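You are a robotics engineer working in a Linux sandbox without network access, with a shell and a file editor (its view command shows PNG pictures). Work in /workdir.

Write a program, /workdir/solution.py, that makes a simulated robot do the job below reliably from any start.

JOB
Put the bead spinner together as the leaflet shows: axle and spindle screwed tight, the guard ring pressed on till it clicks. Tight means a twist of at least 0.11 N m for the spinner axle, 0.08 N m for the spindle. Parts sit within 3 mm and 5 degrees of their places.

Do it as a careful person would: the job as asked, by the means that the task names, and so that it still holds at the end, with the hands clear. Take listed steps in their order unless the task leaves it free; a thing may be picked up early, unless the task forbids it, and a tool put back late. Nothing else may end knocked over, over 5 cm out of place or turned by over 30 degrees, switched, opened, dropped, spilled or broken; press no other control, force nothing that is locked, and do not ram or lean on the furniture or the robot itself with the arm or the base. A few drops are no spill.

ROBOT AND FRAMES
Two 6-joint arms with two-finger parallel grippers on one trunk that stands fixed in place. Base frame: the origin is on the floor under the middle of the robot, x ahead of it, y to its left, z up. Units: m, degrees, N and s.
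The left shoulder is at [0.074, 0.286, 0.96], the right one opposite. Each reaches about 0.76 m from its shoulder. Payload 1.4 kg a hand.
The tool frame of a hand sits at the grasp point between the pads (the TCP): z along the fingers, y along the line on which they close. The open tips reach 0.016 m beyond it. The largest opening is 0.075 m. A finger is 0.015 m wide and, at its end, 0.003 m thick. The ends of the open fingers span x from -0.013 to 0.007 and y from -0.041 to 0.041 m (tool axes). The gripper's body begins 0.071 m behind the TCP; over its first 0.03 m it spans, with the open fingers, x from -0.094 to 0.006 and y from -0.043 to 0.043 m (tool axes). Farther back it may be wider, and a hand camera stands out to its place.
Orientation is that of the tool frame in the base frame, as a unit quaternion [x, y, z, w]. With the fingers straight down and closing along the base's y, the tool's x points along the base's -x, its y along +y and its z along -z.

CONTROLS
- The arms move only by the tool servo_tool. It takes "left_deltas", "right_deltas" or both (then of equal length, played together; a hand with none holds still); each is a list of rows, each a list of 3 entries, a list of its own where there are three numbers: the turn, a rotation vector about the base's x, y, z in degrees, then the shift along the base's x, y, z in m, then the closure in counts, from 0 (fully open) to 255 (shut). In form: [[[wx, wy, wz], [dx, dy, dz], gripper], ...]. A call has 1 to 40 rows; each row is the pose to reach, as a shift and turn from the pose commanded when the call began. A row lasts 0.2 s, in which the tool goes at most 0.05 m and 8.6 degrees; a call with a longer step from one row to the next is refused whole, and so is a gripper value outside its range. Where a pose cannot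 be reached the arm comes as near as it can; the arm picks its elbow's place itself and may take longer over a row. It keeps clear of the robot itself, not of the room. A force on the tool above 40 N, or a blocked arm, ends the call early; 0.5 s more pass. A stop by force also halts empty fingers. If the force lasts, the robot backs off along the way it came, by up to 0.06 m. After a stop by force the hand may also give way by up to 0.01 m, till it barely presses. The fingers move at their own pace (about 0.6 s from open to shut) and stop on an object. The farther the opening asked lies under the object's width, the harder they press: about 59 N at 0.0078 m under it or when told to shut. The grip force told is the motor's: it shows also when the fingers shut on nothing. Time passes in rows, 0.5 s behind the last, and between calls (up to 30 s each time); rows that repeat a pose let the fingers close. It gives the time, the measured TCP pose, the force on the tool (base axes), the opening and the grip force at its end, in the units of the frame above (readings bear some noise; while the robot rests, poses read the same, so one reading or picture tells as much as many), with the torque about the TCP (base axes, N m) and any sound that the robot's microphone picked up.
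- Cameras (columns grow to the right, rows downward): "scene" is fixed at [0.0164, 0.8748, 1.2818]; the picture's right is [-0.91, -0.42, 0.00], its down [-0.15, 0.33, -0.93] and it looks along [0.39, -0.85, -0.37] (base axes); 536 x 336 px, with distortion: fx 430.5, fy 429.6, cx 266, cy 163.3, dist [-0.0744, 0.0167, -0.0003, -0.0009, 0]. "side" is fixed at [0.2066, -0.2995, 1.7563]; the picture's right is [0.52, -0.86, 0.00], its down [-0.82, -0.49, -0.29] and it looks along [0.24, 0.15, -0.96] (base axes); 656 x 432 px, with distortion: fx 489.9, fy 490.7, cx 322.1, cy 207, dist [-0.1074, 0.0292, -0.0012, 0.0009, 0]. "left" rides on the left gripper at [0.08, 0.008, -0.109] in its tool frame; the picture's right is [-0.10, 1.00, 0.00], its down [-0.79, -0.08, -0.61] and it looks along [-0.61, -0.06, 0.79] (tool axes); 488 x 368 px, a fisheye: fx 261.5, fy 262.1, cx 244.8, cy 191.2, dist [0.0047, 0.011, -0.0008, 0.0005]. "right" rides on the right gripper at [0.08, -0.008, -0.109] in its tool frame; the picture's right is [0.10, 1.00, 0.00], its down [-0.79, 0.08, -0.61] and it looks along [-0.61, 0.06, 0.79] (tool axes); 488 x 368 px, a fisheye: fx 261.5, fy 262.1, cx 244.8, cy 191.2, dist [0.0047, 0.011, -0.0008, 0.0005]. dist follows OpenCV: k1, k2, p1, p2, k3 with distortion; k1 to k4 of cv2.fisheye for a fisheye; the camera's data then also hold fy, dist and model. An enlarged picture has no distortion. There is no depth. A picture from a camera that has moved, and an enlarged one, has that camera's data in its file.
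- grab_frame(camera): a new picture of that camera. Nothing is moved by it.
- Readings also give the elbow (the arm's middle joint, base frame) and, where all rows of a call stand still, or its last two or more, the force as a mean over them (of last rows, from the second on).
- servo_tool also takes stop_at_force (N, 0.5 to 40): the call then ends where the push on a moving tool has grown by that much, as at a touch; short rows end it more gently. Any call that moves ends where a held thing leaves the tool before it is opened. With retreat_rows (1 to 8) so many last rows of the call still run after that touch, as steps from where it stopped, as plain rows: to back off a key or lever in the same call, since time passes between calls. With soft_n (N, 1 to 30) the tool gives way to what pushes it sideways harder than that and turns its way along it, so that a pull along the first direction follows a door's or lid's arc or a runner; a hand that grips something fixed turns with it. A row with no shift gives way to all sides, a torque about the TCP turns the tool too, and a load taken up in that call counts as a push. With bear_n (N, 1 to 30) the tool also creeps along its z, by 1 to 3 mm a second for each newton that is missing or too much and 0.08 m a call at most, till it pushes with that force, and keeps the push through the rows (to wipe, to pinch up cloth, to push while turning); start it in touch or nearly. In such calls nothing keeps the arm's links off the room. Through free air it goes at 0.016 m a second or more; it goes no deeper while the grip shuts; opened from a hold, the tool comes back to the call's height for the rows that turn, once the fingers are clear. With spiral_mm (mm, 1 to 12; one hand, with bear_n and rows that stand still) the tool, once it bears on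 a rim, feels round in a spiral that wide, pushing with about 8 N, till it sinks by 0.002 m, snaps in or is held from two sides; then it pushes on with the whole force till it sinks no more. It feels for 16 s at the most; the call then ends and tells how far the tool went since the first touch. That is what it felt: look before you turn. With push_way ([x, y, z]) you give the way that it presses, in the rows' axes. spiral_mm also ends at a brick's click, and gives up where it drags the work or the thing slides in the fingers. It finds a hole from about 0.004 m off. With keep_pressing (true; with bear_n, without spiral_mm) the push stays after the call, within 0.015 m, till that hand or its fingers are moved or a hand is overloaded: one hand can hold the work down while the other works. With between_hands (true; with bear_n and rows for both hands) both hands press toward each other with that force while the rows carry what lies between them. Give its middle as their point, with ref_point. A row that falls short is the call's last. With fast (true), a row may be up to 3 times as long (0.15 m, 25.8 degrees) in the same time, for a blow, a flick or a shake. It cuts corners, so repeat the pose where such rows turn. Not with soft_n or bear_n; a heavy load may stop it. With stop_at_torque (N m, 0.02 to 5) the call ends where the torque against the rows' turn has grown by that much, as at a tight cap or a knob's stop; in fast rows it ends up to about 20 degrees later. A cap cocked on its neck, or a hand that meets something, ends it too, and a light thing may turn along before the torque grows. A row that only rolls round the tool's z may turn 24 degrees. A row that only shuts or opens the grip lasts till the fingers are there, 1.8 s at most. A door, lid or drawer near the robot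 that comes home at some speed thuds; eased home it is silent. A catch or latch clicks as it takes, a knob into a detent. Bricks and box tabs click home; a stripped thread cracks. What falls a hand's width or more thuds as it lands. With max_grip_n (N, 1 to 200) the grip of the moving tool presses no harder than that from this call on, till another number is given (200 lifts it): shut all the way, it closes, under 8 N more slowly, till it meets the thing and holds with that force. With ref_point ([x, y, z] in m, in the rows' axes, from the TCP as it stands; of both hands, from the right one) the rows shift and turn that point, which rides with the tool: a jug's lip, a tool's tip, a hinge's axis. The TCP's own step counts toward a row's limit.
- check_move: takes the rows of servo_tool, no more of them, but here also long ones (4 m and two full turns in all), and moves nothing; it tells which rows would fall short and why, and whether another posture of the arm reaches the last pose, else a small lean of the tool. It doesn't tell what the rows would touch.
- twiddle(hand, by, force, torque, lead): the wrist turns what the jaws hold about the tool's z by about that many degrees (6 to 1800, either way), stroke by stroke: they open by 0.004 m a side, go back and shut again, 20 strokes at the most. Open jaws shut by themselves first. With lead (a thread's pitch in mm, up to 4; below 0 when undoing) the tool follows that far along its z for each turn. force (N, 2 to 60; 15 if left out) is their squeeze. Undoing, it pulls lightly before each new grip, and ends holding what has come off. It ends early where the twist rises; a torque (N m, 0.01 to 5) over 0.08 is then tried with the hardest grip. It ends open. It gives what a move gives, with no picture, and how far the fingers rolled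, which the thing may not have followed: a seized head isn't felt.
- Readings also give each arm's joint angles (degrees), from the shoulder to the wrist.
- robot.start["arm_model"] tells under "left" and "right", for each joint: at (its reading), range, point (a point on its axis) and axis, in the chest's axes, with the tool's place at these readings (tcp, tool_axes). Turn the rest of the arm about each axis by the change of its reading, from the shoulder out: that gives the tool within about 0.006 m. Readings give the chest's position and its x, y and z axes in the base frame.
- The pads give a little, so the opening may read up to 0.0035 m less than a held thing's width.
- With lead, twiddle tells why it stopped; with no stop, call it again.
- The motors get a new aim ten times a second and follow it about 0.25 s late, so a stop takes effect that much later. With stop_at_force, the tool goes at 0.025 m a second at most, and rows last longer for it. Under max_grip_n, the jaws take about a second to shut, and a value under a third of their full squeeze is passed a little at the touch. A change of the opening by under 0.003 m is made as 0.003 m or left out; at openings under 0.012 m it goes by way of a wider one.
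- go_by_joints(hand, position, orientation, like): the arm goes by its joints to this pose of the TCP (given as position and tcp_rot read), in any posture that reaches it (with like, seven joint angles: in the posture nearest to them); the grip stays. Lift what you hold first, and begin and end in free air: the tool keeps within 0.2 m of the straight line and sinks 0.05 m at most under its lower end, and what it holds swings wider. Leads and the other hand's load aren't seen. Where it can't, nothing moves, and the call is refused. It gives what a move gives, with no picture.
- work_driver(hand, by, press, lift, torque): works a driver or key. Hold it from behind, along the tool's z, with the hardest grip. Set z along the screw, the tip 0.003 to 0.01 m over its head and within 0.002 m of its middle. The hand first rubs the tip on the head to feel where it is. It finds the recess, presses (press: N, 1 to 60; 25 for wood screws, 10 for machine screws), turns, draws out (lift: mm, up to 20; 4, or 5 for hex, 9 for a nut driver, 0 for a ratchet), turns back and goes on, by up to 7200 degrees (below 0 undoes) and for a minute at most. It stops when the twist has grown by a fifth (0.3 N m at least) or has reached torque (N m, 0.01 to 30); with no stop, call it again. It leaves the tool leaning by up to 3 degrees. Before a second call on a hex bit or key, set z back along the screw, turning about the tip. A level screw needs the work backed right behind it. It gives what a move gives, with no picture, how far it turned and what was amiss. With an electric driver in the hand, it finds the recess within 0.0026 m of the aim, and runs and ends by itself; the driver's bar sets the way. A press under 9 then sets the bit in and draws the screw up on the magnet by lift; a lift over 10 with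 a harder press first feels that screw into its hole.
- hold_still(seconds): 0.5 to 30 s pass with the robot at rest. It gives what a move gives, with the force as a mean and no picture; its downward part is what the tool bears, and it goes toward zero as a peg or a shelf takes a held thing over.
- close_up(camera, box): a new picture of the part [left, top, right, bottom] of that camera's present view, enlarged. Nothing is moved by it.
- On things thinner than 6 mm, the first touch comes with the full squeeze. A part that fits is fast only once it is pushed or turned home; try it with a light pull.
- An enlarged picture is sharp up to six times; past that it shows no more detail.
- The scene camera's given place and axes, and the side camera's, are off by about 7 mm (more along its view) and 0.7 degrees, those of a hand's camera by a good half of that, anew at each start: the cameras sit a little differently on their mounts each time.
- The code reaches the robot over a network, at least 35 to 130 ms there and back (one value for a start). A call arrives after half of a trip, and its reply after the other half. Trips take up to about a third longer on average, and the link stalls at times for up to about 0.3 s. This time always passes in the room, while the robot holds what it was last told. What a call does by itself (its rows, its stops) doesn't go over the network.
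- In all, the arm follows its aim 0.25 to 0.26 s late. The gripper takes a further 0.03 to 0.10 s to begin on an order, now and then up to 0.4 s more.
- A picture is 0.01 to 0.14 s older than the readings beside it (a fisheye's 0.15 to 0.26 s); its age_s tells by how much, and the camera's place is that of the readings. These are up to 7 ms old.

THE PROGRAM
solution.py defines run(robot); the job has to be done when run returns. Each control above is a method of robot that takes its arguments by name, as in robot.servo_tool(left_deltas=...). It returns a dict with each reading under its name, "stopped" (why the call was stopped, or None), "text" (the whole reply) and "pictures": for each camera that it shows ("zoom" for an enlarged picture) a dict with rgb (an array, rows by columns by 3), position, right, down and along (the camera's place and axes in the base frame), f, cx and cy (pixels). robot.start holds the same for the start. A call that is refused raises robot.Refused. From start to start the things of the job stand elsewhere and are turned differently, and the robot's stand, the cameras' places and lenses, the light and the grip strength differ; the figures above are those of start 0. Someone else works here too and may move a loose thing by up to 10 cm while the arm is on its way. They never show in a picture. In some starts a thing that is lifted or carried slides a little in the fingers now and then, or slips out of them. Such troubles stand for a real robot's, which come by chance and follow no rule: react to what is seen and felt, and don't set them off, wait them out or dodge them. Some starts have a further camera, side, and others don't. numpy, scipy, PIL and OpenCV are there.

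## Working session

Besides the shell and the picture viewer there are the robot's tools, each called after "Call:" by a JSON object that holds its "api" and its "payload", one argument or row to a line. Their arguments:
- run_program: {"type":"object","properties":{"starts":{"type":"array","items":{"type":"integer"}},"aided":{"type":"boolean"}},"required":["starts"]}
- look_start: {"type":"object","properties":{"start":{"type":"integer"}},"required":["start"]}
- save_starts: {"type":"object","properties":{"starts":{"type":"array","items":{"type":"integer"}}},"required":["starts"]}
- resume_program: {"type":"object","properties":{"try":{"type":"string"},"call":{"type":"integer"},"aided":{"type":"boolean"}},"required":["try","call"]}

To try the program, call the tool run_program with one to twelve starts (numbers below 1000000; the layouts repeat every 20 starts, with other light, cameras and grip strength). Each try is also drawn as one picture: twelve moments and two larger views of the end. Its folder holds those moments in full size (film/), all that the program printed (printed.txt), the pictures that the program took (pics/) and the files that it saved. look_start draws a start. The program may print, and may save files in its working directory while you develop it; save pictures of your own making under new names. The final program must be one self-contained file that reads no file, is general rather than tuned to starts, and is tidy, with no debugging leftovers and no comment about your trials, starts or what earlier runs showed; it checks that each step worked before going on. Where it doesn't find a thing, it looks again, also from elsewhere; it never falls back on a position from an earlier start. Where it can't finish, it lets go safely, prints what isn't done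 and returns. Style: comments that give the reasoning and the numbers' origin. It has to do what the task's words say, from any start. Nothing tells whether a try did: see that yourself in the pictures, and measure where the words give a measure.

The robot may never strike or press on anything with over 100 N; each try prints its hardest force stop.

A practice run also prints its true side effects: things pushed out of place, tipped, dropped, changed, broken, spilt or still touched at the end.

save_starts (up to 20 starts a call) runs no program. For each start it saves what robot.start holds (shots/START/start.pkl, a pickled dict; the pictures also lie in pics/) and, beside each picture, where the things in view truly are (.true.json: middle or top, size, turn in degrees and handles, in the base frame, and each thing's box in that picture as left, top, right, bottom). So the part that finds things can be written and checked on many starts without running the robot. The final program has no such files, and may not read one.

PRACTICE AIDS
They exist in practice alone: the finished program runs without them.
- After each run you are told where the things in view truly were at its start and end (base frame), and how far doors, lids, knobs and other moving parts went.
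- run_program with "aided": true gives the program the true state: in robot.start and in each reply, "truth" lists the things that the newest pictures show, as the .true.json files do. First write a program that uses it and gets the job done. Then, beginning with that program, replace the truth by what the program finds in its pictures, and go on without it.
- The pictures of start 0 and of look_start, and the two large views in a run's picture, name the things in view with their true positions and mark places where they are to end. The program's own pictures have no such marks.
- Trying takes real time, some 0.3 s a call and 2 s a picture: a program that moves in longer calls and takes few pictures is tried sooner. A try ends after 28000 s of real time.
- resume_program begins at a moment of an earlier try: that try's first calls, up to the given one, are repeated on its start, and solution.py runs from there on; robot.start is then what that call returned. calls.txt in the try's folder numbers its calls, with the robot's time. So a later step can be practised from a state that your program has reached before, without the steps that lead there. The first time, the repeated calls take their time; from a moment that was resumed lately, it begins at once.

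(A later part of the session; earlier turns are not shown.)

```bash
cd /workdir; cat src/c_parts.py src/d_hands.py
```

```text
# ---------------------------------------------------------------- the parts

# Sizes in mm, as measured in enlarged pictures of the parts.
GREY, BRASS, DARK, PALE = "grey", "brass", "dark wood", "pale wood"
FOOT = Block((162, 116, 20.5), DARK, [(-23, 7.25, BRASS), (63, 6.5, None)])
INSERT, NEEDLE_HOLE = np.array([[-23, 0, 20.5], [63, 0, 20.5]]) * MM
RACK = Block((216, 44, 15), PALE)
PEG = Lathe([(0, 0, GREY), (4, 0, GREY), (4, 30, GREY), (0, 30, GREY)])
PEGS = np.array([-90, -48, -6]) * MM
# The polished shaft mirrors the table at its rim, so it looks a little thinner than it is.
AXLE = Lathe([(0, 0, GREY), (2.3, 0, GREY), (2.8, 0.6, GREY), (2.8, 9, BRASS), (11.6, 9, BRASS),
              (13, 10.2, BRASS), (13, 18.6, BRASS), (11.6, 19.8, BRASS), (5.8, 19.8, BRASS),
              (5.8, 22, BRASS), (3.5, 22, GREY), (3.5, 52, GREY), (2.3, 54, GREY), (0, 54, GREY)])
SPINDLE = Lathe([(0, 0, DARK), (11.4, 0, DARK), (12, 0.6, DARK), (12, 18.5, DARK), (7, 29.8, DARK),
                 (5.9, 67.6, DARK), (3.8, 72, DARK), (0, 72, DARK)])
BEARING = Lathe([(4.2, 0, GREY), (10.4, 0, GREY), (11, 0.6, GREY), (11, 6.4, GREY), (10.4, 7, GREY),
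                 (9.36, 7, "red"), (5.93, 7, GREY), (4.2, 7, GREY)])
SLEEVE = Lathe([(4.2, 0, GREY), (7, 0, GREY), (7, 16, GREY), (4.7, 16, GREY), (4.2, 15.5, GREY)])
BOWL = Lathe([(r, z, PALE) for r, z in ((0, 0), (34, 0), (44.8, 5.3), (48.7, 13.3), (50, 17), (50, 33.8),
                                        (49.2, 34.6), (46.6, 34.6), (45.8, 33.8), (45.8, 20), (30, 8),
                                        (17, 8), (17, 46.8), (15.3, 48.5))]
             + [(2.9, 48.5, GREY), (2.9, 58.4, GREY), (2.3, 59, GREY), (0, 59, GREY)])
RING = Lathe([(r, z, "teal") for r, z in ((50.5, 0), (53.5, 0), (53.5, 8.9), (52.2, 10.4), (39.5, 12),
                                          (39.5, 23.9), (35.9, 23.9), (35.9, 6.2), (50.5, 6.6))])
NEEDLE = Lathe([(r, z, "purple") for r, z in ((0, 0), (6, 0), (6, 44), (3.4, 50.5), (0, 50.5))])
# The needle's wire rises from the handle and bends toward +x through three eighths of a circle.
STEM = np.arange(51, 91.5)[:, None] * Z * MM
HOOK = np.array([(11.2, 0, 91.4) - 11.2 * rot(Y, a) @ X for a in range(5, 136, 5)]) * MM


class Fingers:
    """The outline of both fingertips as their own camera sees it, in the tool frame."""

    # From the back of one finger over its end to the swept edge of its pad; y from the pad.
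    CORNERS = np.array([(7, 13.05, -30), (7, 6.44, -14), (7, 3.99, 0), (7, 2.38, 9), (7, 1.16, 15.3),
                        (7, 0, 15.3), (-5.3, 0, 15.3), (-12.76, 0, 8), (-22.63, 0, -5),
                        (-30.63, 0, -18)]) * MM
    middle, size = np.zeros(3), 0.09

    def __init__(self, opening):
        self.opening = opening

    def outline(self, eye, step):
        pieces = []
        for side in (1, -1):
            corners = (self.CORNERS + self.opening / 2 * Y) * [1, side, 1]
            for a, b in zip(corners, corners[1:]):
                pieces.append((*line(a, b, side * unit(np.cross(b - a, eye - a)), step), GREY))
        return joined(pieces)


# ---------------------------------------------------------------- knowing where the hands are

class Calibration:
    """A Kalman filter for what the joint readings lack, with the foot as its landmark.

    Each arm has six lasting joint offsets and six that come from play and change as the joint
    moves. The last three entries are the foot's x, y and yaw."""

    # Spreads in degrees. The tool is read much better in place than in direction, so the offsets
    # that tip it come with others that keep it where it is.
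    LASTING = np.array([0.6, 0.5, 0.5, 0.9, 1.4, 2.5])
    TIPPING = np.array([-0.4, 1.25, -1.05, 1.45, 0, 0])
    PLAY = np.array([0.25, 0.2, 0.2, 0.3, 0.5, 0.8])
    FIRST = {"left": 0, "right": 12}

    def __init__(self):
        self.state = np.zeros(27)
        self.cov = np.diag(np.r_[self.LASTING, self.PLAY, self.LASTING, self.PLAY, 1, 1, 90] ** 2)
        for i in self.FIRST.values():
            self.cov[i:i + 6, i:i + 6] += np.outer(self.TIPPING, self.TIPPING)

    @property
    def foot(self):
        return pose([*self.state[24:26], TABLE], rot(Z, self.state[26]))

    def error(self, side, play=1):
        i = self.FIRST[side]
        return self.state[i:i + 6] + play * self.state[i + 6:i + 12]

    def joints_moved(self, side, travel):
        i = np.arange(6) + self.FIRST[side] + 6
        keep = np.ones(27)
        keep[i] = np.exp(-travel / 3)
        self.state *= keep
        self.cov *= np.outer(keep, keep)
        self.cov[i, i] += self.PLAY ** 2 * (1 - keep[i] ** 2)

    def foot_may_have_moved(self, shift, turn):
        self.cov[24:, 24:] += np.diag([shift, shift, turn]) ** 2

    def foot_is_near(self, place):
        self.state[24:] = *place[:2, 3], bearing_of(place[:3, 0])
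        self.cov[24:], self.cov[:, 24:] = 0, 0
        self.foot_may_have_moved(0.01, 4)

    def slopes(self, hand, place):
        """How a thing's place, as this hand sees it, hangs on the hand's joint errors."""
        slope, back = np.zeros((6, 27)), inv(hand.tool) @ place
        for j, i in enumerate(self.FIRST[hand.side] + np.arange(6)):
            nudged = chain(hand.side, hand.joints + 0.01 * np.eye(6)[j])[0]
            slope[:, i] = slope[:, i + 6] = -100 * difference(place, nudged @ back)
        return slope

    def foot_slopes(self, hand):
        slope = self.slopes(hand, self.foot)
        slope[[0, 1, 5], [24, 25, 26]] = 1
        return slope

    def foot_spread(self, hand):
        """How far from its expected pose this hand may find the foot, generously."""
        slope = self.foot_slopes(hand)
        return 2 * slope @ self.cov @ slope.T + spread(1 * MM, 0.4)

    def observe(self, hand, fit):
        """Take in a fit of the foot, and move the fit along with the hand's new estimate."""
        before, slope = hand.tool, self.foot_slopes(hand)
        noise = np.linalg.inv(fit.information + fit.prior) + spread(0.2 * MM, 0.2)
        gap = difference(self.foot, fit.pose)
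        if gap @ np.linalg.solve(slope @ self.cov @ slope.T + noise, gap) > 40:
            self.foot_may_have_moved(np.linalg.norm(gap[:2]), abs(gap[5]))
        gain = self.cov @ slope.T @ np.linalg.inv(slope @ self.cov @ slope.T + noise)
        self.state += gain @ gap
        self.cov -= gain @ slope @ self.cov
        fit.view.tool = hand.tool
        fit.pose = hand.tool @ inv(before) @ fit.pose


def eased(steps):
    """Shares of a way, one a row, that begin and end slowly with at most 1 / steps in a row."""
    n = max(1, int(np.ceil(1.3 * steps)))
    s = np.arange(1, n + 1) / n
    return s - 0.3 * np.sin(2 * np.pi * s) / (2 * np.pi)


def straight(start, end, step=0.02, turn_step=5.0):
    d = difference(start, end)
    steps = max(np.linalg.norm(d[:3]) / step, np.linalg.norm(d[3:]) / turn_step)
    return [moved(start, s * d) for s in eased(steps)]


def arc(start, centre, degrees):
    """Poses of a turn about the upright through a point."""
    return [turned(start, rot(Z, s * degrees), centre) for s in eased(abs(degrees) / 8)]


def sweep(side, corners):
    """Poses on a way through these joint angles. Joints that turn evenly stay in their ranges."""
    way = [corners[0]] * 2
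    for a, b in zip(corners, corners[1:]):
        probe = [chain(side, q)[0] for q in np.linspace(a, b, 7)]
        d = 6 * np.array([difference(*pair) for pair in zip(probe, probe[1:])]).reshape(-1, 2, 3)
        rows = (np.linalg.norm(d, axis=2).max(0) / [0.04, 7.5]).max()
        way += list(np.linspace(a, b, int(np.ceil(rows)) + 1)[1:])
    way += [corners[-1]] * 2
    return [chain(side, np.mean(way[i:i + 3], axis=0))[0] for i in range(len(way) - 2)]


def overhead(side, t, level):
    """Joint angles over a pose at this height, drawn back and tipped as far as the arm needs."""
    up, back = raised(t, max(0.0, level - t[2, 3])), unit((ARM_BASE[side] - t[:3, 3]) * [1, 1, 0])
    for pull in np.arange(0, 0.3, 0.005):
        q = joints_for(side, shifted(up, pull * back))
        if q is not None and q[2] > JOINT_RANGE[2, 0]:
            return np.clip(q, *JOINT_RANGE.T)
    return joints_for(side, t)


# N m for a radian between a joint and its aim, measured by pressing on the table.
STIFFNESS = np.array([70, 70, 65, 9, 5.5, 4.5])


def lead(side, q, force, at):
    """How far the joints' aims must be ahead for a point of the tool to push with this force."""
    if np.linalg.norm(force) < 1e-6:
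        return 0.0
    point = [carry(chain(side, q + d)[0], at) for d in np.r_[np.zeros((1, 6)), 0.01 * np.eye(6)]]
    return np.degrees((point[1:] - point[0]) @ force / np.radians(0.01) / STIFFNESS)


class Hand:
    """One arm with its gripper and camera. All poses are true ones, as far as they are known."""

    # A moving joint trails its aim by so many degrees.
    FRICTION = np.array([0.1, 0.38, 0.08, 0.18, 0.2, 0.15])

    def __init__(self, robot, side, calibration):
        self.robot, self.side, self.calibration = robot, side, calibration
        self.read, self.reply = None, robot.start
        self.take(robot.start)
        picture = robot.start["pictures"][side]
        self.given_mount = self.mount = inv(chain(side, self.read)[0]) @ camera_pose(picture)
        self.tint = table_tint(picture["rgb"])
        self.mount_support = 0.0
        self.part, self.held = None, np.eye(4)         # what it carries, and its pose in the tool frame
        self.held_support = None                       # how well that pose was last seen
        self.closure = round(255 * max(0.0, 1 - self.opening / WIDEST))
        # A joint's aim is the angle wanted, plus its sag, its friction and the load it is to bear.
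        self.aim, self.wanted, self.rows = self.read, self.read, []
        self.sag, self.slack, self.push = np.zeros(6), np.zeros(6), np.zeros(3)
        self.find_mount(picture)

    # -- readings

    def take(self, reply):
        self.reply, self.opening = reply, reply[self.side + "_gripper_width"]
        self.note(pose(reply[self.side + "_position"],
                       Rotation.from_quat(reply[self.side + "_tcp_rot"]).as_matrix()))

    def note(self, read_pose):
        read = joints_for(self.side, read_pose)
        if self.read is not None:
            self.calibration.joints_moved(self.side, np.maximum(abs(read - self.read) - 0.1, 0))
        self.read = read

    @property
    def joints(self):
        return self.read + self.calibration.error(self.side)

    @property
    def tool(self):
        return chain(self.side, self.joints)[0]

    # -- the camera

    def find_mount(self, picture):
        """The fingers are in every picture; where they show tells how the camera really sits."""
        view = View(picture, self.tint, np.eye(4), self.given_mount, None)
        for depth in (0, -5 * MM, 5 * MM):
            fit = Fit(view, Fingers(self.opening), pose(depth * unit(-view.mount[:3, 3])),
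                      spread(4 * MM, 0.3))
            if fit.support > self.mount_support:
                self.mount, self.mount_support = inv(fit.pose) @ self.given_mount, fit.support

    def picture(self, at=None, radius=0.0):
        """The whole view, or an enlarged one of what lies within the radius of a point."""
        if at is None:
            picture = self.robot.grab_frame(camera=self.side)["pictures"][self.side]
        else:
            lens = self.robot.start["pictures"][self.side]
            size = np.array(lens["rgb"].shape[1::-1])
            p = carry(inv(self.tool @ self.mount), at)
            half = np.clip(lens["f"] * radius / np.linalg.norm(p), 40, 150)
            middle = np.clip(to_pixels(lens, p), half, size - half)
            corners = [int(v) for v in (*(middle - half), *(middle + half))]
            picture = self.robot.close_up(camera=self.side, box=corners)["pictures"]["zoom"]
        self.note(camera_pose(picture) @ inv(self.given_mount))
        return View(picture, self.tint, self.tool, self.mount, self.opening)

    # -- moving

    def queue(self, path, push=np.zeros(3), at=np.zeros(3)):
        """Add a row for each pose, in which that point of the tool pushes with that force."""
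        change = push - self.push
        rising = int(np.ceil(np.linalg.norm(change) / 3))            # 3 N in a row
        error = self.calibration.error(self.side)
        way = [joints_for(self.side, t) for t in path + path[-1:] * (rising - len(path))]
        if any(q is None for q in way):
            raise Trouble(f"the {self.side} arm cannot reach there")
        for i, q in enumerate(way):
            travel, self.wanted = q - error - self.wanted, q - error
            trail = np.sign(travel) * self.FRICTION
            self.slack = trail + (self.slack - trail) * np.exp(-abs(travel) / 0.15)
            if i < rising:
                self.push = self.push + change / rising
            self.rows.append((self.wanted + self.sag + self.slack + lead(self.side, q, self.push, at),
                              self.closure))

    def queue_grip(self, width):
        """Add a row that only opens or shuts; it lasts till the fingers are there."""
        aim = self.rows[-1][0] if self.rows else self.aim
        self.rows.append((aim, self.closure))
        self.closure = round(255 * (1 - width / WIDEST))
        self.rows.append((aim, self.closure))

    def play(self, **options):
        """Send the rows, within the limits of a row and of a call, and a last one to come to rest."""
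        rows, self.rows = self.rows + self.rows[-1:], []
        poses, closures = [chain(self.side, self.aim)[0]], [None]
        for aim, closure in rows:
            last = poses[-1]
            d = difference(last, chain(self.side, aim)[0])
            n = int(max(np.linalg.norm(d[:3]) / 0.048, np.linalg.norm(d[3:]) / 8.4)) + 1
            poses += [moved(last, d * (i + 1) / n) for i in range(n)]
            closures += [closure] * n
        for first in range(0, len(poses) - 1, 40):
            deltas = [self.row(poses[first], poses[i], closures[i])
                      for i in range(first + 1, min(first + 41, len(poses)))]
            self.take(self.robot.servo_tool(**{self.side + "_deltas": deltas}, **options))
            if self.reply["stopped"] or "out of reach" in self.reply["text"]:
                self.wanted, self.aim, self.sag, self.push = self.read, self.read, np.zeros(6), np.zeros(3)
                self.closure = deltas[0][2]
                raise Trouble(self.reply["stopped"] or f"the {self.side} arm fell short")
        self.aim = rows[-1][0]
        if "leant on" in self.reply["text"]:
            raise Trouble(f"the {self.side} arm touches something")

    @staticmethod
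    def row(start, end, closure):
        d = difference(start, end)
        return [d[3:].tolist(), d[:3].tolist(), closure]

    def can_follow(self, path):
        """Whether the robot's own check finds these poses clear of its body and its other arm."""
        rows = [self.row(self.meant, t, self.closure) for t in path[::-1][::len(path) // 40 + 1][::-1]]
        return "fall short" not in self.robot.check_move(**{self.side + "_deltas": rows})["text"]

    @property
    def meant(self):
        """The pose that the tool was last sent to."""
        return chain(self.side, self.wanted + self.calibration.error(self.side))[0]

    def follow(self, path):
        """Go through poses in free air; what the tool then misses its pose by is put down to sag.
        Part of a small miss is chance, and is not worth correcting."""
        self.queue(path)
        self.play()
        miss = self.wanted - self.read
        sag = self.sag + miss - 0.4 * np.clip(miss, -0.4, 0.4)
        # More than 2 degrees is no sag: after a stop, the robot's aim is not quite known.
        self.sag = np.clip(sag, -2, 2)
        self.aim = self.aim - (sag - self.sag)

    def press(self, path, force, at):
        """Go through poses while a point of the tool pushes down so hard."""
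        self.queue(path, -force * Z, at)
        self.play()

    def lower(self, target, force, at):
        """Go down to a pose, and only there begin to push: in free air, a push moves the tool aside."""
        self.queue(straight(self.meant, target, 3 * MM))
        self.press([target], force, at)

    def go(self, target, step=0.02):
        self.follow(straight(self.meant, target, step))

    def settle(self, target, within=1.0 * MM, step=0.02):
        """Go to a pose and correct what the readings show to be left."""
        for _ in range(4):
            self.go(target, step)
            if np.linalg.norm(difference(self.tool, target)[:3] * [1, 1, 0.5]) < within:
                break

    def open(self, width):
        """Take the load off where the tool has got to, and open."""
        self.queue([self.tool if self.push.any() else self.meant])
        self.queue_grip(width)
        self.play()

    def shut(self, squeeze):
        self.queue_grip(0)
        self.play(max_grip_n=squeeze)

    @property
    def is_holding(self):
        return self.closure == 255 and self.opening > 1.8 * MM       # shut on nothing, it reads 1 mm

    def holds(self, width):
        """Whether something this wide is gripped. The pads give, so the opening reads less."""
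        return self.is_holding and width - 4 * MM < self.opening < width + 2 * MM

    def twist(self, readings):
        """The torque against a clockwise turn, friction included, as a mean of several readings."""
        replies = [self.reply] + [self.robot.hold_still(seconds=0.5) for _ in range(readings - 1)]
        return np.mean([reply[self.side + "_wrist_torque"][2] for reply in replies])
```

```bash
cd /workdir; cat src/e_finding.py src/f_bench.py
```

```text
# ---------------------------------------------------------------- finding things on the table

def plan_grid(cell):
    """The part of the table's plane that the arms can work on."""
    return np.stack(np.meshgrid(np.arange(0.15, 0.78, cell), np.arange(-0.6, 0.46, cell), TABLE,
                                indexing="ij"), -1)[:, :, 0]


CELL = 2 * MM
PLAN = plan_grid(CELL)


def resting(shape, tilt=0, level=0):
    """A shape over the origin, tipped toward +x, that rests so many mm above the table."""
    r = rot(Y, tilt)
    low = (shape.surface(CELL)[0] @ r[2]).min()
    return pose((TABLE + level * MM - low) * Z - r @ shape.middle * [1, 1, 0], r)


def squared(shape, place):
    """A turned part's pose without the roll about its own axis, which no picture shows: a
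    standing one is set upright, and a lying one gets its x downward."""
    if isinstance(shape, Block):
        return pose(place[:3, 3], rot(Z, bearing_of(place[:3, 0])))
    axis = place[:3, 2]
    r = np.eye(3) if axis[2] > 0.9 else rot(Z, bearing_of(axis)) @ rot(Y, angle(axis, Z))
    return pose(carry(place, shape.middle) - r @ shape.middle, r)


def at_rest(shape, rest, place):
    """A resting pose, moved to lie under this pose and turned to its heading."""
    heading = bearing_of(place[:3, 2]) if rest[2, 2] < 0.9 else 0
    return pose(carry(place, shape.middle) * [1, 1, 0], rot(Z, heading)) @ rest


def settled(shape, rests, place):
    """The nearest pose in which a turned part can really rest."""
    ends = np.array([[0, 0, 0], shape.height * Z])
    return min((at_rest(shape, rest, place) for rest in rests),
               key=lambda rest: np.abs(carry(rest, ends) - carry(place, ends)).sum())


def stencils(shape, rest):
    """For each colour of a resting shape, a filter that answers to that colour where the shape
    has it from above, and to its lack around the shape; and the mean height of what shows."""
    p, colours = shape.surface(CELL / 2)
    p = carry(rest, p)
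    order, half = np.argsort(p[:, 2]), int(shape.size / 2 / CELL) + 6
    top = np.full((2 * half + 1,) * 2, -1)
    top[tuple(np.round(p[order, :2] / CELL).astype(int).T + half)] = order
    away = distance_transform_edt(top < 0)
    around = (away > 1.5) & (away < 4.5)
    masks = {colour: (top >= 0) & (colours[top] == colour) for colour in set(colours)}
    return ({colour: np.float32(mask / mask.sum() - 0.8 * around / around.sum())
             for colour, mask in masks.items() if mask.sum() > 15}, p[top[top >= 0], 2].mean())


def sightings(view, shape, rest, others, count=3):
    """The likeliest places of a shape that rests so, by its colours, as (score, pose)."""
    filters, level = stencils(shape, rest)
    uv, mask = view.pixels(PLAN + (level - TABLE) * Z), view.without(others)
    maps = {colour: sample(np.float32(likeness(view.features, colour) * mask), uv, cv2.BORDER_CONSTANT)
            for colour in filters}
    headings = [0] if isinstance(shape, Lathe) and rest[2, 2] > 0.9 else range(0, 360, 12)
    scores = []
    for heading in headings:
        scores.append(0)
        for colour, kernel in filters.items():
            spin = cv2.getRotationMatrix2D((len(kernel) // 2,) * 2, heading, 1)
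            scores[-1] += cv2.filter2D(maps[colour], -1, cv2.warpAffine(kernel, spin, kernel.shape))
    best, found = np.max(scores, axis=0) / len(filters), []
    for _ in range(count):
        i, j = np.unravel_index(best.argmax(), best.shape)
        if best[i, j] < 0.12:
            break
        heading = headings[np.argmax([score[i, j] for score in scores])]
        found.append((best[i, j], pose(PLAN[i, j] * [1, 1, 0], rot(Z, heading)) @ rest))
        best[np.linalg.norm(PLAN - PLAN[i, j], axis=2) < 0.6 * shape.size] = 0
    return found


def rest_spread(shape, place, shift, rise):
    """How far off a resting part may be: mostly along the table, and in its heading."""
    upright = isinstance(shape, Lathe) and place[2, 2] > 0.9
    return spread([shift, shift, rise], [1, 1, 0.01 if upright else min(8, 2 * shift / MM)])


def search(views, shape, rests, others=(), possible=lambda shape, place: True, rise=2 * MM):
    """The best fit of a shape in any of the views, with its merit; None if nothing is like it."""
    seen = [(score, place, view) for view in views for rest in rests
            for score, place in sightings(view, shape, rest, others) if possible(shape, place)]
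    fits = []
    for score, place, view in sorted(seen, key=lambda s: -s[0])[:8]:
        fit = Fit(view, shape, place, rest_spread(shape, place, 4 * MM + rise, rise))
        fit.merit = (fit.support + score) / 2 * ramp(fit.count, 8, 24)
        fits.append(fit)
    return max(fits, key=lambda fit: fit.merit, default=None)


def hook_turn(view, place):
    """How far the needle's hook is turned from the x axis of its handle's pose, and how clear that is.

    The polished wire has no colour of its own, so it is told as a thin line that differs from
    both its sides. The turn wins that accounts for the greatest length of such line."""
    image, pixel = np.log(view.rgb + 12), view.pixel_size(carry(place, HOOK[0])) / MM
    shifts = np.stack(np.meshgrid(*[np.arange(-3, 3.1, 0.2)] * 2), -1).reshape(-1, 2) / pixel
    doubt = 0.2 * ((shifts * pixel) ** 2).sum(1)

    def worth(points, weight):
        uv = view.pixels(points)
        along = np.gradient(uv, axis=0)
        across = unit(along)[:, None, ::-1] * [1, -1] * 1.1 / pixel
        mid, *sides = (sample(image, uv[:, None] + shifts + k * across) for k in (0, -1, 1))
        a, b = (mid - side for side in sides)
        ridge = np.sqrt(np.maximum((a * b).sum(2), 0))
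        length = np.linalg.norm(along, axis=1) * pixel * weight * view.shows(points)
        return length @ (ridge / np.hypot(ridge, 0.2) - 0.3)

    stem = carry(place, STEM)
    stem_worth, near_stem = worth(stem[-20:], 1) - doubt, cKDTree(view.pixels(stem))
    turns, scores = np.arange(0, 360, 1.5), []
    for turn in turns:
        hook = carry(place @ pose(r=rot(Z, turn)), HOOK)
        apart = ramp(near_stem.query(view.pixels(hook))[0] * pixel, 0.6, 1.4)
        scores.append((worth(hook, apart) + stem_worth).max() - stem_worth.max())
    near = np.exp((np.array(scores) - max(scores)) / 0.3) * (abs(wrap(turns - turns[np.argmax(scores)])) < 12)
    return bearing_of([near @ np.cos(np.radians(turns)), near @ np.sin(np.radians(turns))]), max(scores)


def clutter(views, known):
    """Points on whatever else stands on the table, and the table's front and left edges.

    Space is free where some view sees the green top through it. What is never seen free counts
    as 85 mm high, like the tallest parts of the other kit, and rises toward the middle of a wide
    patch as a leaning leaflet does."""
    cell, heights = 6 * MM, np.arange(0, 0.09, 0.01)
    grid = plan_grid(cell)
    free = np.zeros((len(heights), *grid.shape[:2]), bool)
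    for view in views:
        green = (likeness(view.features, "table") > 0.3) & (view.rgb[..., 1] > 25)
        clear = cv2.erode(np.float32(green | (view.without(known) == 0)), np.ones((4, 4)))
        near = np.linalg.norm(grid - view.camera[:3, 3], axis=2) < 0.56
        for layer, height in zip(free, heights):
            layer |= near & (sample(clear, view.pixels(grid + height * Z), cv2.BORDER_CONSTANT) > 0.5)
    top = grid[cv2.morphologyEx(np.uint8(free[0]), cv2.MORPH_OPEN, np.ones((5, 5))) > 0]
    front, left = np.percentile(top[:, 0], 1), np.percentile(top[:, 1], 99.5)
    tall = np.maximum(0.085, 1.3 * cell * distance_transform_edt(~free[0]))
    height = np.where(free.any(0), heights[free.argmax(0)], tall)
    height *= (grid[..., 0] > front + 0.02) & (grid[..., 1] < left - 0.02)
    height = cv2.dilate(height, np.ones((3, 3)))       # views that disagree eat into a thing
    lowest_beside = cv2.erode(height, np.ones((3, 3)))
    points = [grid[(z <= height) & (z > lowest_beside - cell) & (height > 0)] + z * Z
              for z in np.arange(cell, 0.27, cell)]
    return np.vstack(points), front, left


# ---------------------------------------------------------------- the kit, and ways to hold it

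def grip(point, lean, pad):
    """A part's pose in the tool frame when that point of the pads lies on this point of the part
    (both in mm) and the fingers lean so far from the part's axis."""
    return inv(pose(np.array(point) * MM, leaning(0, lean)) @ pose(-np.array(pad) * MM))


class Part:
    """A part of the kit, with its seat in the foot's frame, the ways (tilt, level) in which it may
    rest, its width in the grips in which it can be put in, and its slot in the rack; all in mm."""

    def __init__(self, name, shape, seat, rests, width, grips, waist=None, slot=None):
        self.name, self.shape, self.seat = name, shape, np.array(seat) * MM
        self.rests = [resting(shape, *rest) for rest in rests]
        self.width, self.grips = width * MM, grips
        self.opening = min(self.width + 18 * MM, 0.052)
        self.waist = waist             # height and width at which to take it when it lies
        self.slot = slot and np.array(slot) * MM
        self.bulk, self.standoff = shape.surface(4 * MM)[0], 0.055
        self.place = None              # its pose while it is loose and in no hand, if that is known
        self.mounted, self.proud = False, 0.0
        self.threaded, self.fast = False, False        # fast: it can no longer be lifted off
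        self.base = None               # the part to measure its place from, if not the foot


def kit():
    """The parts in the leaflet's order. Levels: 15 on the rack, 20.5 on the foot."""
    def bearing(name, seat, slot):
        # On the bare table only the very ends of the fingers can take it.
        return Part(name, BEARING, (-23, 0, seat), [(0, 0), (0, 15), (0, 25)], 22,
                    [grip((0, 0, 3.5), lean, (1, 0, 11)) for lean in (0, 10, 20, 30, 40)]
                    + [grip((0, 0, 5), lean, (2, 0, 14)) for lean in (0, 15, 30)], slot=(slot, 0, 25))

    # A lying axle only just balances on its collar; once moved, it tips onto its shaft.
    axle = Part("axle", AXLE, (-23, 0, 11.5), [(105, 0), (90, 0), (105, 20.5), (0, 11.5)], 7,
                [grip((0, 0, 40), lean, (0, 0, 9)) for lean in (25, 35, 45, 55)], (14.4, 26))
    sleeve = Part("sleeve", SLEEVE, (-23, 0, 40.5), [(0, 0), (0, 25), (90, 0), (90, 20.5)], 14,
                  [grip((0, 0, 10), lean, (1, 0, 11)) for lean in (0, 10, 20, 30, 40)]
                  + [grip((0, 0, 8), 68, (0, 0, 12))], (8, 14), (-48, 0, 25))
    bowl = Part("bowl", BOWL, (-23, 0, 34), [(0, 0)], 34,
                [grip((0, 0, 40), lean, (0, 0, 8)) for lean in (5, 15, 25, 35, 45)])
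    ring = Part("guard ring", RING, (-23, 0, 62), [(0, 0)], 3.6,
                [grip((0, side * 37.7, 15.5), lean, (3.5, 0, 17.5))
                 for side in (1, -1) for lean in (5, 15, 25, 35, 45)])
    # The spindle lies on the table, so it is taken across and ends up in level fingers.
    spindle = Part("spindle", SPINDLE, (-23, 0, 82), [(97, 0), (97, 20.5)], 12.8,
                   [grip((0, 0, 50), lean, (0, 0, 11.5)) for lean in (70, 73, 76)], (36, 13.6))
    spindle.base, axle.threaded, spindle.threaded = ring, True, True
    needle = Part("needle", NEEDLE, (63, 0, 4), [(90, 0), (90, 20.5), (0, 4)], 12,
                  [grip((0, 0, 38), lean, (0, 0, 11)) for lean in (15, 30, 45, 55)]
                  + [grip((0, 0, 38), 57, (-2, 0, 13.5))], (25, 12), (81, 0, 4))
    # The fingers must pass the hook, whichever way it points.
    needle.bulk = np.vstack([needle.bulk, STEM] + [HOOK[::4] @ rot(Z, a) for a in range(0, 360, 20)])
    needle.opening, needle.standoff = 0.056, 0.085
    return (axle, bearing("first bearing", 33.5, -90), sleeve, bearing("second bearing", 56.5, -6), bowl,
            ring, spindle, needle)


# ---------------------------------------------------------------- choosing poses

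@functools.cache
def gripper(opening):
    """Points on the fingers, the gripper's body, the wrist and the camera, in the tool frame."""
    plate = np.array([(x, y, z) for z in np.linspace(FINGER_Z[0], TIP, 17)
                      for sweep_x in [np.interp(z, FINGER_Z, FINGER_SWEEP)]
                      for x in np.linspace(sweep_x, FINGER_EDGE, int((FINGER_EDGE - sweep_x) / 0.006) + 2)
                      for y in (0, np.interp(z, FINGER_Z, FINGER_BACK))]) + opening / 2 * Y
    solids = [((-0.094, -0.045, -0.14), (0.006, 0.045, -0.066)),
              ((-0.08, -0.035, -0.2), (-0.01, 0.035, -0.14)),
              ((0.006, -0.022, -0.124), (0.094, 0.022, -0.094))]
    return np.vstack([plate, plate * [1, -1, 1]] + [box(*np.array(s), 0.012) for s in solids])


def all_round(place, turns=range(-180, 180, 10)):
    """A part's pose, turned about the part's own axis."""
    return [place @ pose(r=rot(Z, turn)) for turn in turns]


class Space:
    """What is in the way, as a cloud of points, and how hard the hand is to push down there."""

    # The front of the robot's own platform, with the margin that the robot keeps from it.
    PLATFORM = box(np.array([0.16, -0.44, 0.72]), np.array([0.175, 0.44, 0.84]), 8 * MM)
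    FAR = 0.03

    def __init__(self, clouds, push):
        self.tree, self.push = cKDTree(np.vstack([self.PLATFORM, *clouds])), push

    def distance(self, points):
        return min(self.FAR, self.tree.query(points, distance_upper_bound=self.FAR)[0].min())

    def clearance(self, tool, opening):
        """How far the hand stays from things and from the table, which the tips may come near."""
        points = gripper(round(opening, 3))
        placed = carry(tool, points)
        over_table = (placed[:, 2] - TABLE + 3 * MM * (points[:, 2] > 0.008)).min()
        return over_table if over_table < 4 * MM else min(over_table, self.distance(placed))

    def cost(self, side, tool, opening, rise=0.0):
        """What speaks against a pose and the way up from it: joints near their limits, things near
        the hand, and a soft arm. Points are about 4 mm apart, so anything nearer may be touching."""
        room = joint_room(side, tool)
        if room > 2 and rise:
            room = min(room, joint_room(side, raised(tool, rise)) + 3)
        gap = self.clearance(tool, opening) if room > 2 else 0
        if gap < 4 * MM:
            return np.inf
        # An aim more than about 0.125 m ahead of the tool counts as a blocked arm.
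        q = joints_for(side, tool)
        ahead = np.linalg.norm((chain(side, q + lead(side, q, -self.push * Z, PAD))[0] - tool)[:3, 3])
        return np.exp((2 - room) / 10) + 1.5 * np.exp((4 * MM - gap) / (5 * MM)) + (ahead / 0.075) ** 3

    def ways(self, side, places, held, opening, rise=0.0):
        """(cost, tool pose) for a part in one grip at each of these places."""
        return [(self.cost(side, place @ inv(held), opening, rise), place @ inv(held)) for place in places]

    def longest_stroke(self, sides, place, grips, opening, most, rise=0.055, apart_from=None):
        """The best clockwise stroke about a standing part: (cost, side, first tool pose, degrees).
        Another hand's pose may be given; the arms then need 65 degrees between their headings."""
        strokes = []
        for side, held in itertools.product(sides, grips):
            costs, tools = zip(*self.ways(side, all_round(pose(place[:3, 3])), held, opening, rise))
            if apart_from is not None:
                costs = [cost if ARM_SIGN[side] * (bearing_of(tool[:3, 2]) - bearing_of(apart_from[:3, 2])) > 65
                         else np.inf for cost, tool in zip(costs, tools)]
            for first, steps in itertools.product(range(len(costs)), range(3, most // 10 + 1)):
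                if steps <= first:
                    strokes.append((max(costs[first - steps:first + 1]) + 1.2 * most / (10 * steps),
                                    side, tools[first], 10 * steps))
        return cheapest(strokes, "no arm has room to turn it" if apart_from is None else None)


def cheapest(options, lack=None):
    """The option whose first entry, its cost, is least; Trouble or None if none is possible."""
    best = min(options, key=lambda option: option[0], default=[np.inf])
    if np.isfinite(best[0]):
        return best
    if lack:
        raise Trouble(lack)


def lookouts(side, point, turn, distance):
    """Tool poses from which a point shows in the half of the picture that the fingers leave free,
    the steepest first."""
    axes = [leaning(bearing_of(point - ARM_BASE[side]) + turn, lean) for lean in range(0, 60, 5)]
    tools = [pose(point - r @ ([0.08, 0, -0.109] + distance * rot(Y, -19) @ Z), r) for r in axes]
    return [tool for tool in tools if joint_room(side, tool) > 5 and tool[0, 3] > 0.2]


PARKED = {"left": pose([0.22, 0.42, 0.98], leaning(30, 0)),
          "right": pose([0.22, -0.42, 0.98], leaning(-30, 0))}
OTHER = {"left": "right", "right": "left"}
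ACROSS = range(-30, 40, 10)       # how far the fingers may be tipped across a lying part
```

```bash
cd /workdir; cat src/g_handling.py
```

```text
# ---------------------------------------------------------------- taking and bringing things

class Bench:
    """The two hands, what they know of the things before them, and how they handle them."""

    def __init__(self, robot):
        self.calibration = Calibration()
        self.hands = {side: Hand(robot, side, self.calibration) for side in ARM_BASE}
        self.parts = kit()
        self.rack, self.surveys = None, 0
        self.clutter, self.front, self.left = np.zeros((0, 3)), 0.0, 0.0

    # -- what is where

    @property
    def foot(self):
        return self.calibration.foot

    def seat(self, part):
        return self.foot @ pose(part.seat)

    def place(self, part):
        return raised(self.seat(part), part.proud) if part.mounted else part.place

    def fixtures(self):
        foot = [(FOOT, self.foot)] if self.surveys else []
        if self.rack is None:
            return foot
        return foot + [(RACK, self.rack)] + [(PEG, self.rack @ pose(x * X)) for x in PEGS]

    def placed(self, but):
        return [part for part in self.parts if part is not but and self.place(part) is not None]

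    def things(self, but=None):
        """(shape, pose) of all that is known to stand or lie about."""
        return self.fixtures() + [(part.shape, self.place(part)) for part in self.placed(but)]

    def space(self, but=None, more=(), push=0):
        return Space([self.clutter, *more]
                     + [carry(place, shape.surface(4 * MM)[0]) for shape, place in self.fixtures()]
                     + [carry(self.place(part), part.bulk) for part in self.placed(but)], push)

    def covers(self, hand, shapes, near, but=None):
        """What may hide these shapes at a point from a hand's camera."""
        things = self.things(but) + ([(hand.part.shape, hand.tool @ hand.held)] if hand.part else [])
        return [(shape, place) for shape, place in things if shape not in shapes
                and np.linalg.norm(carry(place, shape.middle) - near) < shape.size / 2 + 0.09]

    # -- getting about

    def travel(self, hand, target):
        """Take the lowest way on which the hand, and the part in it, stay clear of everything."""
        side, start, other = hand.side, hand.meant, self.hands[OTHER[hand.side]]
        space = self.space(more=[carry(other.tool, gripper(round(other.opening, 3)))])

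        def gap(tool):
            bulk = carry(tool @ hand.held, hand.part.bulk) if hand.part else tool[None, :3, 3]
            return min(space.clearance(tool, hand.opening), space.distance(bulk), bulk[:, 2].min() - TABLE)

        ends = [joints_for(side, start), joints_for(side, target)]
        if ends[1] is None:
            raise Trouble(f"the {side} arm cannot reach there")
        enough, ways = min(0.02, 0.8 * gap(start), 0.8 * gap(target)), []
        for lift in (None, 0, 0.03, 0.06, 0.1, 0.15, 0.21):
            over = [overhead(side, t, max(start[2, 3], target[2, 3]) + lift)
                    for t in (start, target) if lift is not None]
            path = sweep(side, [ends[0], *over, ends[1]])
            ways.append((-min(gap(t) for a, b in zip([start] + path, path)
                              for t in straight(a, b, 0.02, 5)), path))
            if -ways[-1][0] >= enough:
                break
        hand.follow(cheapest(ways)[1])

    def park(self, hand):
        if np.linalg.norm((hand.meant - PARKED[hand.side])[:3, 3]) > 0.04:
            self.travel(hand, PARKED[hand.side])

    def use(self, side):
        """That hand, with the other one out of its way."""
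        self.park(self.hands[OTHER[side]])
        return self.hands[side]

    # -- looking

    def sight(self, hand):
        """Fit the foot in the whole view, which tells where the hand really is."""
        view, calibration = hand.picture(), self.calibration
        if not hand.part:
            hand.find_mount(view.lens)
            view.mount = hand.mount

        def fit_foot():
            return Fit(view, FOOT, self.foot, calibration.foot_spread(hand),
                       self.covers(hand, [FOOT], self.foot[:3, 3]))

        fit = fit_foot() if self.surveys else None
        if fit is None or fit.support < 0.5:
            found = search([view], FOOT, [resting(FOOT)], rise=8 * MM)
            if found and found.merit > 0.55:
                calibration.foot_is_near(found.pose)
                self.surveys = max(1, self.surveys)
                fit = fit_foot()
        seen = fit is not None and fit.support > 0.5 and fit.count > 25
        if seen:
            calibration.observe(hand, fit)
        return view, seen

    def look(self, hand, shape, place, doubt, but=None, detail=None):
        """Fit a shape in an enlarged picture of where it should be, or of one point of it."""
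        middle = carry(place, shape.middle) if detail is None else detail
        size = 0.65 * shape.size if detail is None else 0.05
        view = hand.picture(middle, size + 2 * np.sqrt(doubt.diagonal()[:3].max()))
        own = [member for member, _ in shape.members] if isinstance(shape, Stack) else [shape]
        return Fit(view, shape, place, doubt, self.covers(hand, own, middle, but))

    def hand_over(self, point):
        """Bring a hand's camera over a point, as steeply as there is room for, and give that hand."""
        space = self.space()
        _, side, tool = cheapest([(space.cost(side, tool, WIDEST) + angle(tool[:3, 2], -Z) / 30, side, tool)
                                  for side in self.hands for turn in (-30, 0, 30)
                                  for tool in lookouts(side, point, turn, 0.22)], "no camera gets near enough")
        self.travel(self.use(side), tool)
        return self.hands[side]

    def inspect(self, hand, part):
        """See from close by just how a loose part rests; one that lies may have tipped."""
        shape, lies = part.shape, part.place[2, 2] < 0.9
        view = hand.picture(carry(part.place, shape.middle), shape.size)
        places = [at_rest(shape, rest, part.place) for rest in part.rests if (rest[2, 2] < 0.9) == lies]
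        fit = max((Fit(view, shape, place, rest_spread(shape, place, 7 * MM, 2 * MM)) for place in places),
                  key=lambda fit: fit.support)
        if fit.support < 0.35:
            self.lose(part)
        part.place = settled(shape, part.rests, fit.pose)

    def survey(self):
        """Look over the table with both hands, from other places each time, and find everything."""
        for x, y, heading in ((0.34, 0.06, -20), (0.34, -0.08, -35), (0.36, 0.2, 0), (0.42, 0.04, -30)):
            if not self.surveys:
                self.travel(self.use("left"), pose([x, y, 1.02], leaning(heading, 8)))
                self.sight(self.hands["left"])
        if not self.surveys:
            raise Trouble("the foot is not to be seen")
        views, change = [], (0, -20, 15)[(self.surveys - 1) % 3]
        self.surveys += 1
        for side, hand in self.hands.items():
            outward = -ARM_SIGN[side]
            for back, aside, turn in ((0.02, 0, -25), (0.06, 0.07, 35), (0.06, 0.18, 0)):
                point = self.foot[:3, 3] + [-back, outward * aside, 0]
                for tool in lookouts(side, point, outward * (turn + change), 0.33)[:1]:
                    self.travel(self.use(side), tool)
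                    views.append((self.sight(hand)[0], self.foot))
        # Each view stands right against the foot as that was reckoned at the time.
        for view, foot_then in views:
            if np.linalg.norm(difference(foot_then, self.foot)[:3]) < 0.02:
                view.tool = self.foot @ inv(foot_then) @ view.tool
        self.find_all([view for view, _ in views])

    def may_rest(self, shape, place):
        """Whether there is something under a part: the table, or else the foot or the rack."""
        lifted = carry(place, shape.surface(CELL)[0])[:, 2].min() > TABLE + 2 * MM
        outside = min((abs(carry(inv(at) @ place, shape.middle)) - board.half)[:2].max()
                      for board, at in self.fixtures() if isinstance(board, Block))
        return outside < 0.01 if lifted else outside > -0.01

    def find_all(self, views):
        """Find the rack and the loose parts, the big ones first: what is found is not taken twice."""
        loose = [part for part in self.parts if not part.mounted]
        self.rack = None
        for part in loose:
            part.place = None
        fit = search(views, RACK, [resting(RACK)], self.things())
        if fit and fit.merit > 0.5:
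            self.rack = squared(RACK, fit.pose)
            if self.rack[0, 0] < 0:                    # the needle's end is the far one
                self.rack = self.rack @ pose(r=rot(Z, 180))
        for part in sorted(loose, key=lambda part: (part.slot is not None, part.seat[2])):
            fit = self.find_in_rack(views, part) or search(views, part.shape, part.rests, [
                (shape, place) for shape, place in self.things() if isinstance(shape, Lathe)], self.may_rest)
            if fit and fit.merit > 0.35:
                part.place = settled(part.shape, part.rests, fit.pose)
        self.clutter, self.front, self.left = clutter(views, self.things())

    def find_in_rack(self, views, part):
        if self.rack is not None and part.slot is not None:
            place = pose(carry(self.rack, part.slot))
            fits = [Fit(view, part.shape, place, rest_spread(part.shape, place, 3 * MM, 1.5 * MM),
                        [(RACK, self.rack)]) for view in views]
            for fit in fits:
                fit.merit = fit.support * ramp(fit.count, 6, 14)
            best = sorted(fits, key=lambda fit: fit.merit)[-2:]
            return best[1] if best[0].merit > 0.3 else None

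    # -- taking

    def approach(self, side, part, tool, opening, alone=True):
        """Come down to a pose at a part, looking at it on the way. Gives the hand and the part's pose."""
        hand, place = self.use(side) if alone else self.hands[side], self.place(part)
        relative = inv(place) @ tool
        hand.open(opening)
        self.travel(hand, raised(tool, part.standoff))
        for height, doubt in ((part.standoff, 7 * MM), (0.02, 3 * MM)):
            hand.settle(raised(place @ relative, height), 2 * MM)
            fit = self.look(hand, part.shape, place, rest_spread(part.shape, place, doubt, doubt / 2.5), part)
            if fit.support < 0.25 or fit.surprise > 5:
                self.lose(part)
            middle = carry(fit.pose, part.shape.middle)
            place = (shifted(place, middle - carry(place, part.shape.middle)) if place[2, 2] > 0.9
                     else squared(part.shape, fit.pose))
        hand.settle(place @ relative, 1.2 * MM, 6 * MM)
        return hand, place

    @staticmethod
    def lose(part):
        part.place, part.mounted = None, part.mounted and part.fast
        raise Trouble(f"the {part.name} is not where it should be")

    def take(self, part, side, tool, held, width, opening):
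        hand, _ = self.approach(side, part, tool, opening)
        hand.shut(30)
        part.place, part.mounted = None, False
        if not hand.holds(width):
            raise Trouble(f"the fingers missed the {part.name}")
        hand.part, hand.held, hand.held_support = part, held, None
        hand.go(raised(hand.tool, 0.035), 6 * MM)
        return hand

    def check_grip(self, hand):
        """See how the part sits in the fingers now. It may have slid, or swung between the pads."""
        def fit_near(place, slide, sway):
            return self.look(hand, hand.part.shape, place, spread(
                [slide, 0.7 * MM, slide], [1.5, sway, 1.5], hand.tool[:3, :3], place[:3, 3] - carry(hand.tool, PAD)))

        if not hand.is_holding:
            raise Trouble(f"the {hand.part.name} has slipped out of the fingers")
        fit = fit_near(hand.tool @ hand.held, *((1 * MM, 1.2) if hand.held_support else (2 * MM, 4)))
        if fit.support < 0.75 * (hand.held_support or 0.85) or fit.surprise > 3:
            anew = fit_near(fit_near(hand.tool @ hand.held, 6 * MM, 20).pose, 2 * MM, 3)
            fit = anew if anew.support > fit.support else fit
        if fit.support < 0.35:
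            raise Trouble(f"the {hand.part.name} is not as it should be in the fingers")
        hand.held, hand.held_support = inv(fit.view.tool) @ fit.pose, fit.support

    def let_go(self, hand, opening, height):
        hand.open(opening)
        hand.part = None
        hand.go(raised(hand.tool, height), 0.012)

    def ways_to_fetch(self, part, grips=None, goals=None):
        """A function that gives the cheapest (cost, side, tool pose, grip), if any, in which to take
        the part from a place and bring it to one of the goals, which are poses on the foot."""
        space = self.space(part)
        goals = [self.foot @ goal for goal in goals or all_round(pose(part.seat + 5 * MM * Z))]
        ends = [(cheapest(space.ways(side, goals, held, part.opening, 0.08)), side, held)
                for side in self.hands for held in grips or part.grips]

        def way(place):
            places = all_round(place) if place[2, 2] > 0.9 else all_round(place, ACROSS)
            return cheapest([(cost + end[0], side, tool, held) for end, side, held in ends if end
                             for cost, tool in space.ways(side, places, held, part.opening, part.standoff)])

        return way

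    def lay_ready(self, part, way):
        """See to it that there is a way to fetch a loose part, by laying it anew if need be."""
        if part.place[2, 2] < 0.9:
            self.inspect(self.hand_over(carry(part.place, part.shape.middle)), part)
        for _ in range(3):
            if way(part.place):
                return
            self.lay_anew(part, lambda place: (way(place) or [np.inf])[0])
        raise Trouble(f"no arm can take the {part.name} as it has to be put in")

    def fetch(self, part, *how):
        way = self.ways_to_fetch(part, *how)
        self.lay_ready(part, way)
        return self.take(part, *way(part.place)[1:], part.width, part.opening)

    # -- laying down

    def free_places(self, part, near):
        """Ways for a part to rest on the table, well clear of all else and of the edges."""
        spots = plan_grid(0.02).reshape(-1, 3)
        room = self.space(part).tree.query(spots + 0.01 * Z)[0] - part.shape.size / 2
        free = ((room > 8 * MM) & (spots[:, 0] > max(0.25, self.front + 0.04))
                & (spots[:, 0] < min(0.48, self.foot[0, 3] + 0.04)) & (spots[:, 1] < self.left - 0.05))
        merit = 6 * np.minimum(room, 0.03) - np.linalg.norm((spots - near)[:, :2], axis=1)
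        chosen = []
        for spot in spots[free][np.argsort(-merit[free])]:
            if len(chosen) < 5 and all(np.linalg.norm(spot - other) > 0.05 for other in chosen):
                chosen.append(spot)
        return [pose(spot * [1, 1, 0], rot(Z, heading)) @ part.rests[0]
                for spot in chosen for heading in range(0, 360, 15)]

    def lay_anew(self, part, later):
        """Take a lying part by its waist and lay it where the cost of what comes later is least."""
        if part.waist is None or part.place[2, 2] > 0.9:
            raise Trouble(f"no arm has room at the {part.name}")
        space, (height, width) = self.space(part), part.waist
        opening = (width + 14) * MM
        grips = [pose(r=rot(Z, roll)) @ grip((0, 0, height), lean, (0, 0, 12))
                 for lean in range(50, 140, 10) for roll in (0, 180)]
        takes = [(*way, side, held) for side in self.hands for held in grips for way in [
            cheapest(space.ways(side, all_round(part.place, ACROSS), held, opening, part.standoff))] if way]
        options = []
        for place in self.free_places(part, part.place[:3, 3]):
            after = later(place) + 2 * np.linalg.norm((place - part.place)[:3, 3])
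            options += [(cost + space.cost(side, place @ inv(held), opening, 0.04) + 2 * after, side, tool, held, place)
                        for cost, tool, side, held in takes if np.isfinite(after)]
        _, side, tool, held, place = cheapest(options, f"no arm has room at the {part.name}")
        self.lay_down(self.take(part, side, tool, held, width * MM, opening), place)

    def lay_down(self, hand, place):
        part = hand.part
        self.travel(hand, raised(place @ inv(hand.held), 0.035))
        tool = place @ inv(hand.held)
        hand.settle(raised(tool, 8 * MM), 2 * MM)
        hand.lower(raised(tool, -2 * MM), 1, PAD)
        self.let_go(hand, min(hand.opening + 20 * MM, WIDEST), part.standoff)
        part.place = place
        self.inspect(hand, part)

    def put_aside(self, hand):
        """Lay what the hand holds on a free place of the table."""
        space = self.space()
        self.lay_down(hand, cheapest(
            [(space.cost(hand.side, place @ inv(hand.held), hand.opening + 20 * MM, hand.part.standoff), place)
             for place in self.free_places(hand.part, hand.tool[:3, 3])], "no place to lay it down")[1])

    # -- putting in

    def best_turn(self, hand, goals, rise):
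        """How the held part is turned at the best of these poses on the foot."""
        self.check_grip(hand)
        ways = self.space().ways(hand.side, [self.foot @ goal for goal in goals], hand.held, hand.part.opening, rise)
        return (cheapest(ways, f"the hand has no room to put the {hand.part.name} in")[1] @ hand.held)[:3, :3]

    def put_in(self, hand, turn, mark, mouth, sink, heights):
        """Bring the held part over a point on the foot, turned so, and lower it till it has gone in.

        The mark is what the camera steers by, as (shape, pose on the foot). The part's lower end
        goes in at the mouth, and has gone in if it sinks so far from there. The looks are taken
        from these heights above the mouth."""
        part, (shape, on_foot) = hand.part, mark
        entry = inv(on_foot) @ pose(mouth)

        def over(height, aside=0):
            return pose(carry(place, entry[:3, 3]) + height * Z + aside, turn) @ inv(hand.held)

        place = self.foot @ on_foot
        self.travel(hand, over(heights[0]))
        doubt = 1.3 * MM if self.sight(hand)[1] else 2.5 * MM
        if np.linalg.norm((self.foot @ on_foot - place)[:3, 3]) > 0.02:
            raise Trouble("the foot has been moved")
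        place, seen = self.foot @ on_foot, False
        ahead = unit((hand.tool[:3, 2] - hand.tool[:3, 0]) * [1, 1, 0])
        # A picture tells the distance worst, so misses are tried nearer and farther first.
        for along, across in ((0, 0), (1.4, 0), (-1.4, 0), (2.8, 0), (-2.8, 0), (0.7, 1.2), (-0.7, -1.2),
                              (0.7, -1.2), (-0.7, 1.2)):
            for height in heights:
                self.check_grip(hand)
                hand.settle(over(height))
                fit = self.look(hand, shape, place, spread([doubt, doubt, 1 * MM], 0.5),
                                detail=carry(place, entry[:3, 3]) if shape is FOOT else None)
                if fit.support > 0.3 and fit.surprise < 4:
                    place, seen, doubt = fit.pose, True, 1 * MM
            if not seen:
                raise Trouble(f"the place for the {part.name} is not to be seen")
            heights, aside = heights[-1:], (along * ahead + across * np.cross(Z, ahead)) * MM
            hand.settle(over(2.5 * MM, aside), 0.6 * MM, 0.01)
            hand.lower(over(-sink, aside), 1.5, hand.held[:3, 3])
            if (hand.tool @ hand.held - place @ entry)[2, 3] < -0.6 * sink:
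                return over
            hand.queue([hand.meant])
            hand.go(over(5 * MM, aside), 3 * MM)
        raise Trouble(f"the {part.name} does not go in")

    def confirm(self, hand, part, proud):
        """See that a part which was let go sits so far above its seat."""
        part.mounted, part.proud = True, proud
        limit = 4.5 * MM if self.sight(hand)[1] else 9 * MM
        place = self.place(part)
        if part.base:
            # The bowl rocks on its bearings, and with it all that it carries.
            base = self.place(part.base)
            fit = self.look(hand, part.base.shape, base, spread(limit, [2, 2, 0.01]), part.base)
            if fit.support > 0.5 and fit.count > 120:
                place, limit = fit.pose @ inv(base) @ place, 4.5 * MM
        fit = self.look(hand, part.shape, place, spread(limit / 2, [0.8, 0.8, 0.01]), part)
        if fit.support < 0.25:
            self.lose(part)
        # A screw that stays standing has caught; lifted, it would take the work along.
        part.fast |= part.threaded
        if np.linalg.norm(carry(fit.pose, part.bulk) - carry(place, part.bulk), axis=1).max() > limit:
            if part.fast:
                part.proud = max(0.0, proud + (fit.pose - place)[2, 3])
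            else:
                part.mounted, part.place = False, squared(part.shape, fit.pose)
            raise Trouble(f"the {part.name} does not sit as it should")
```

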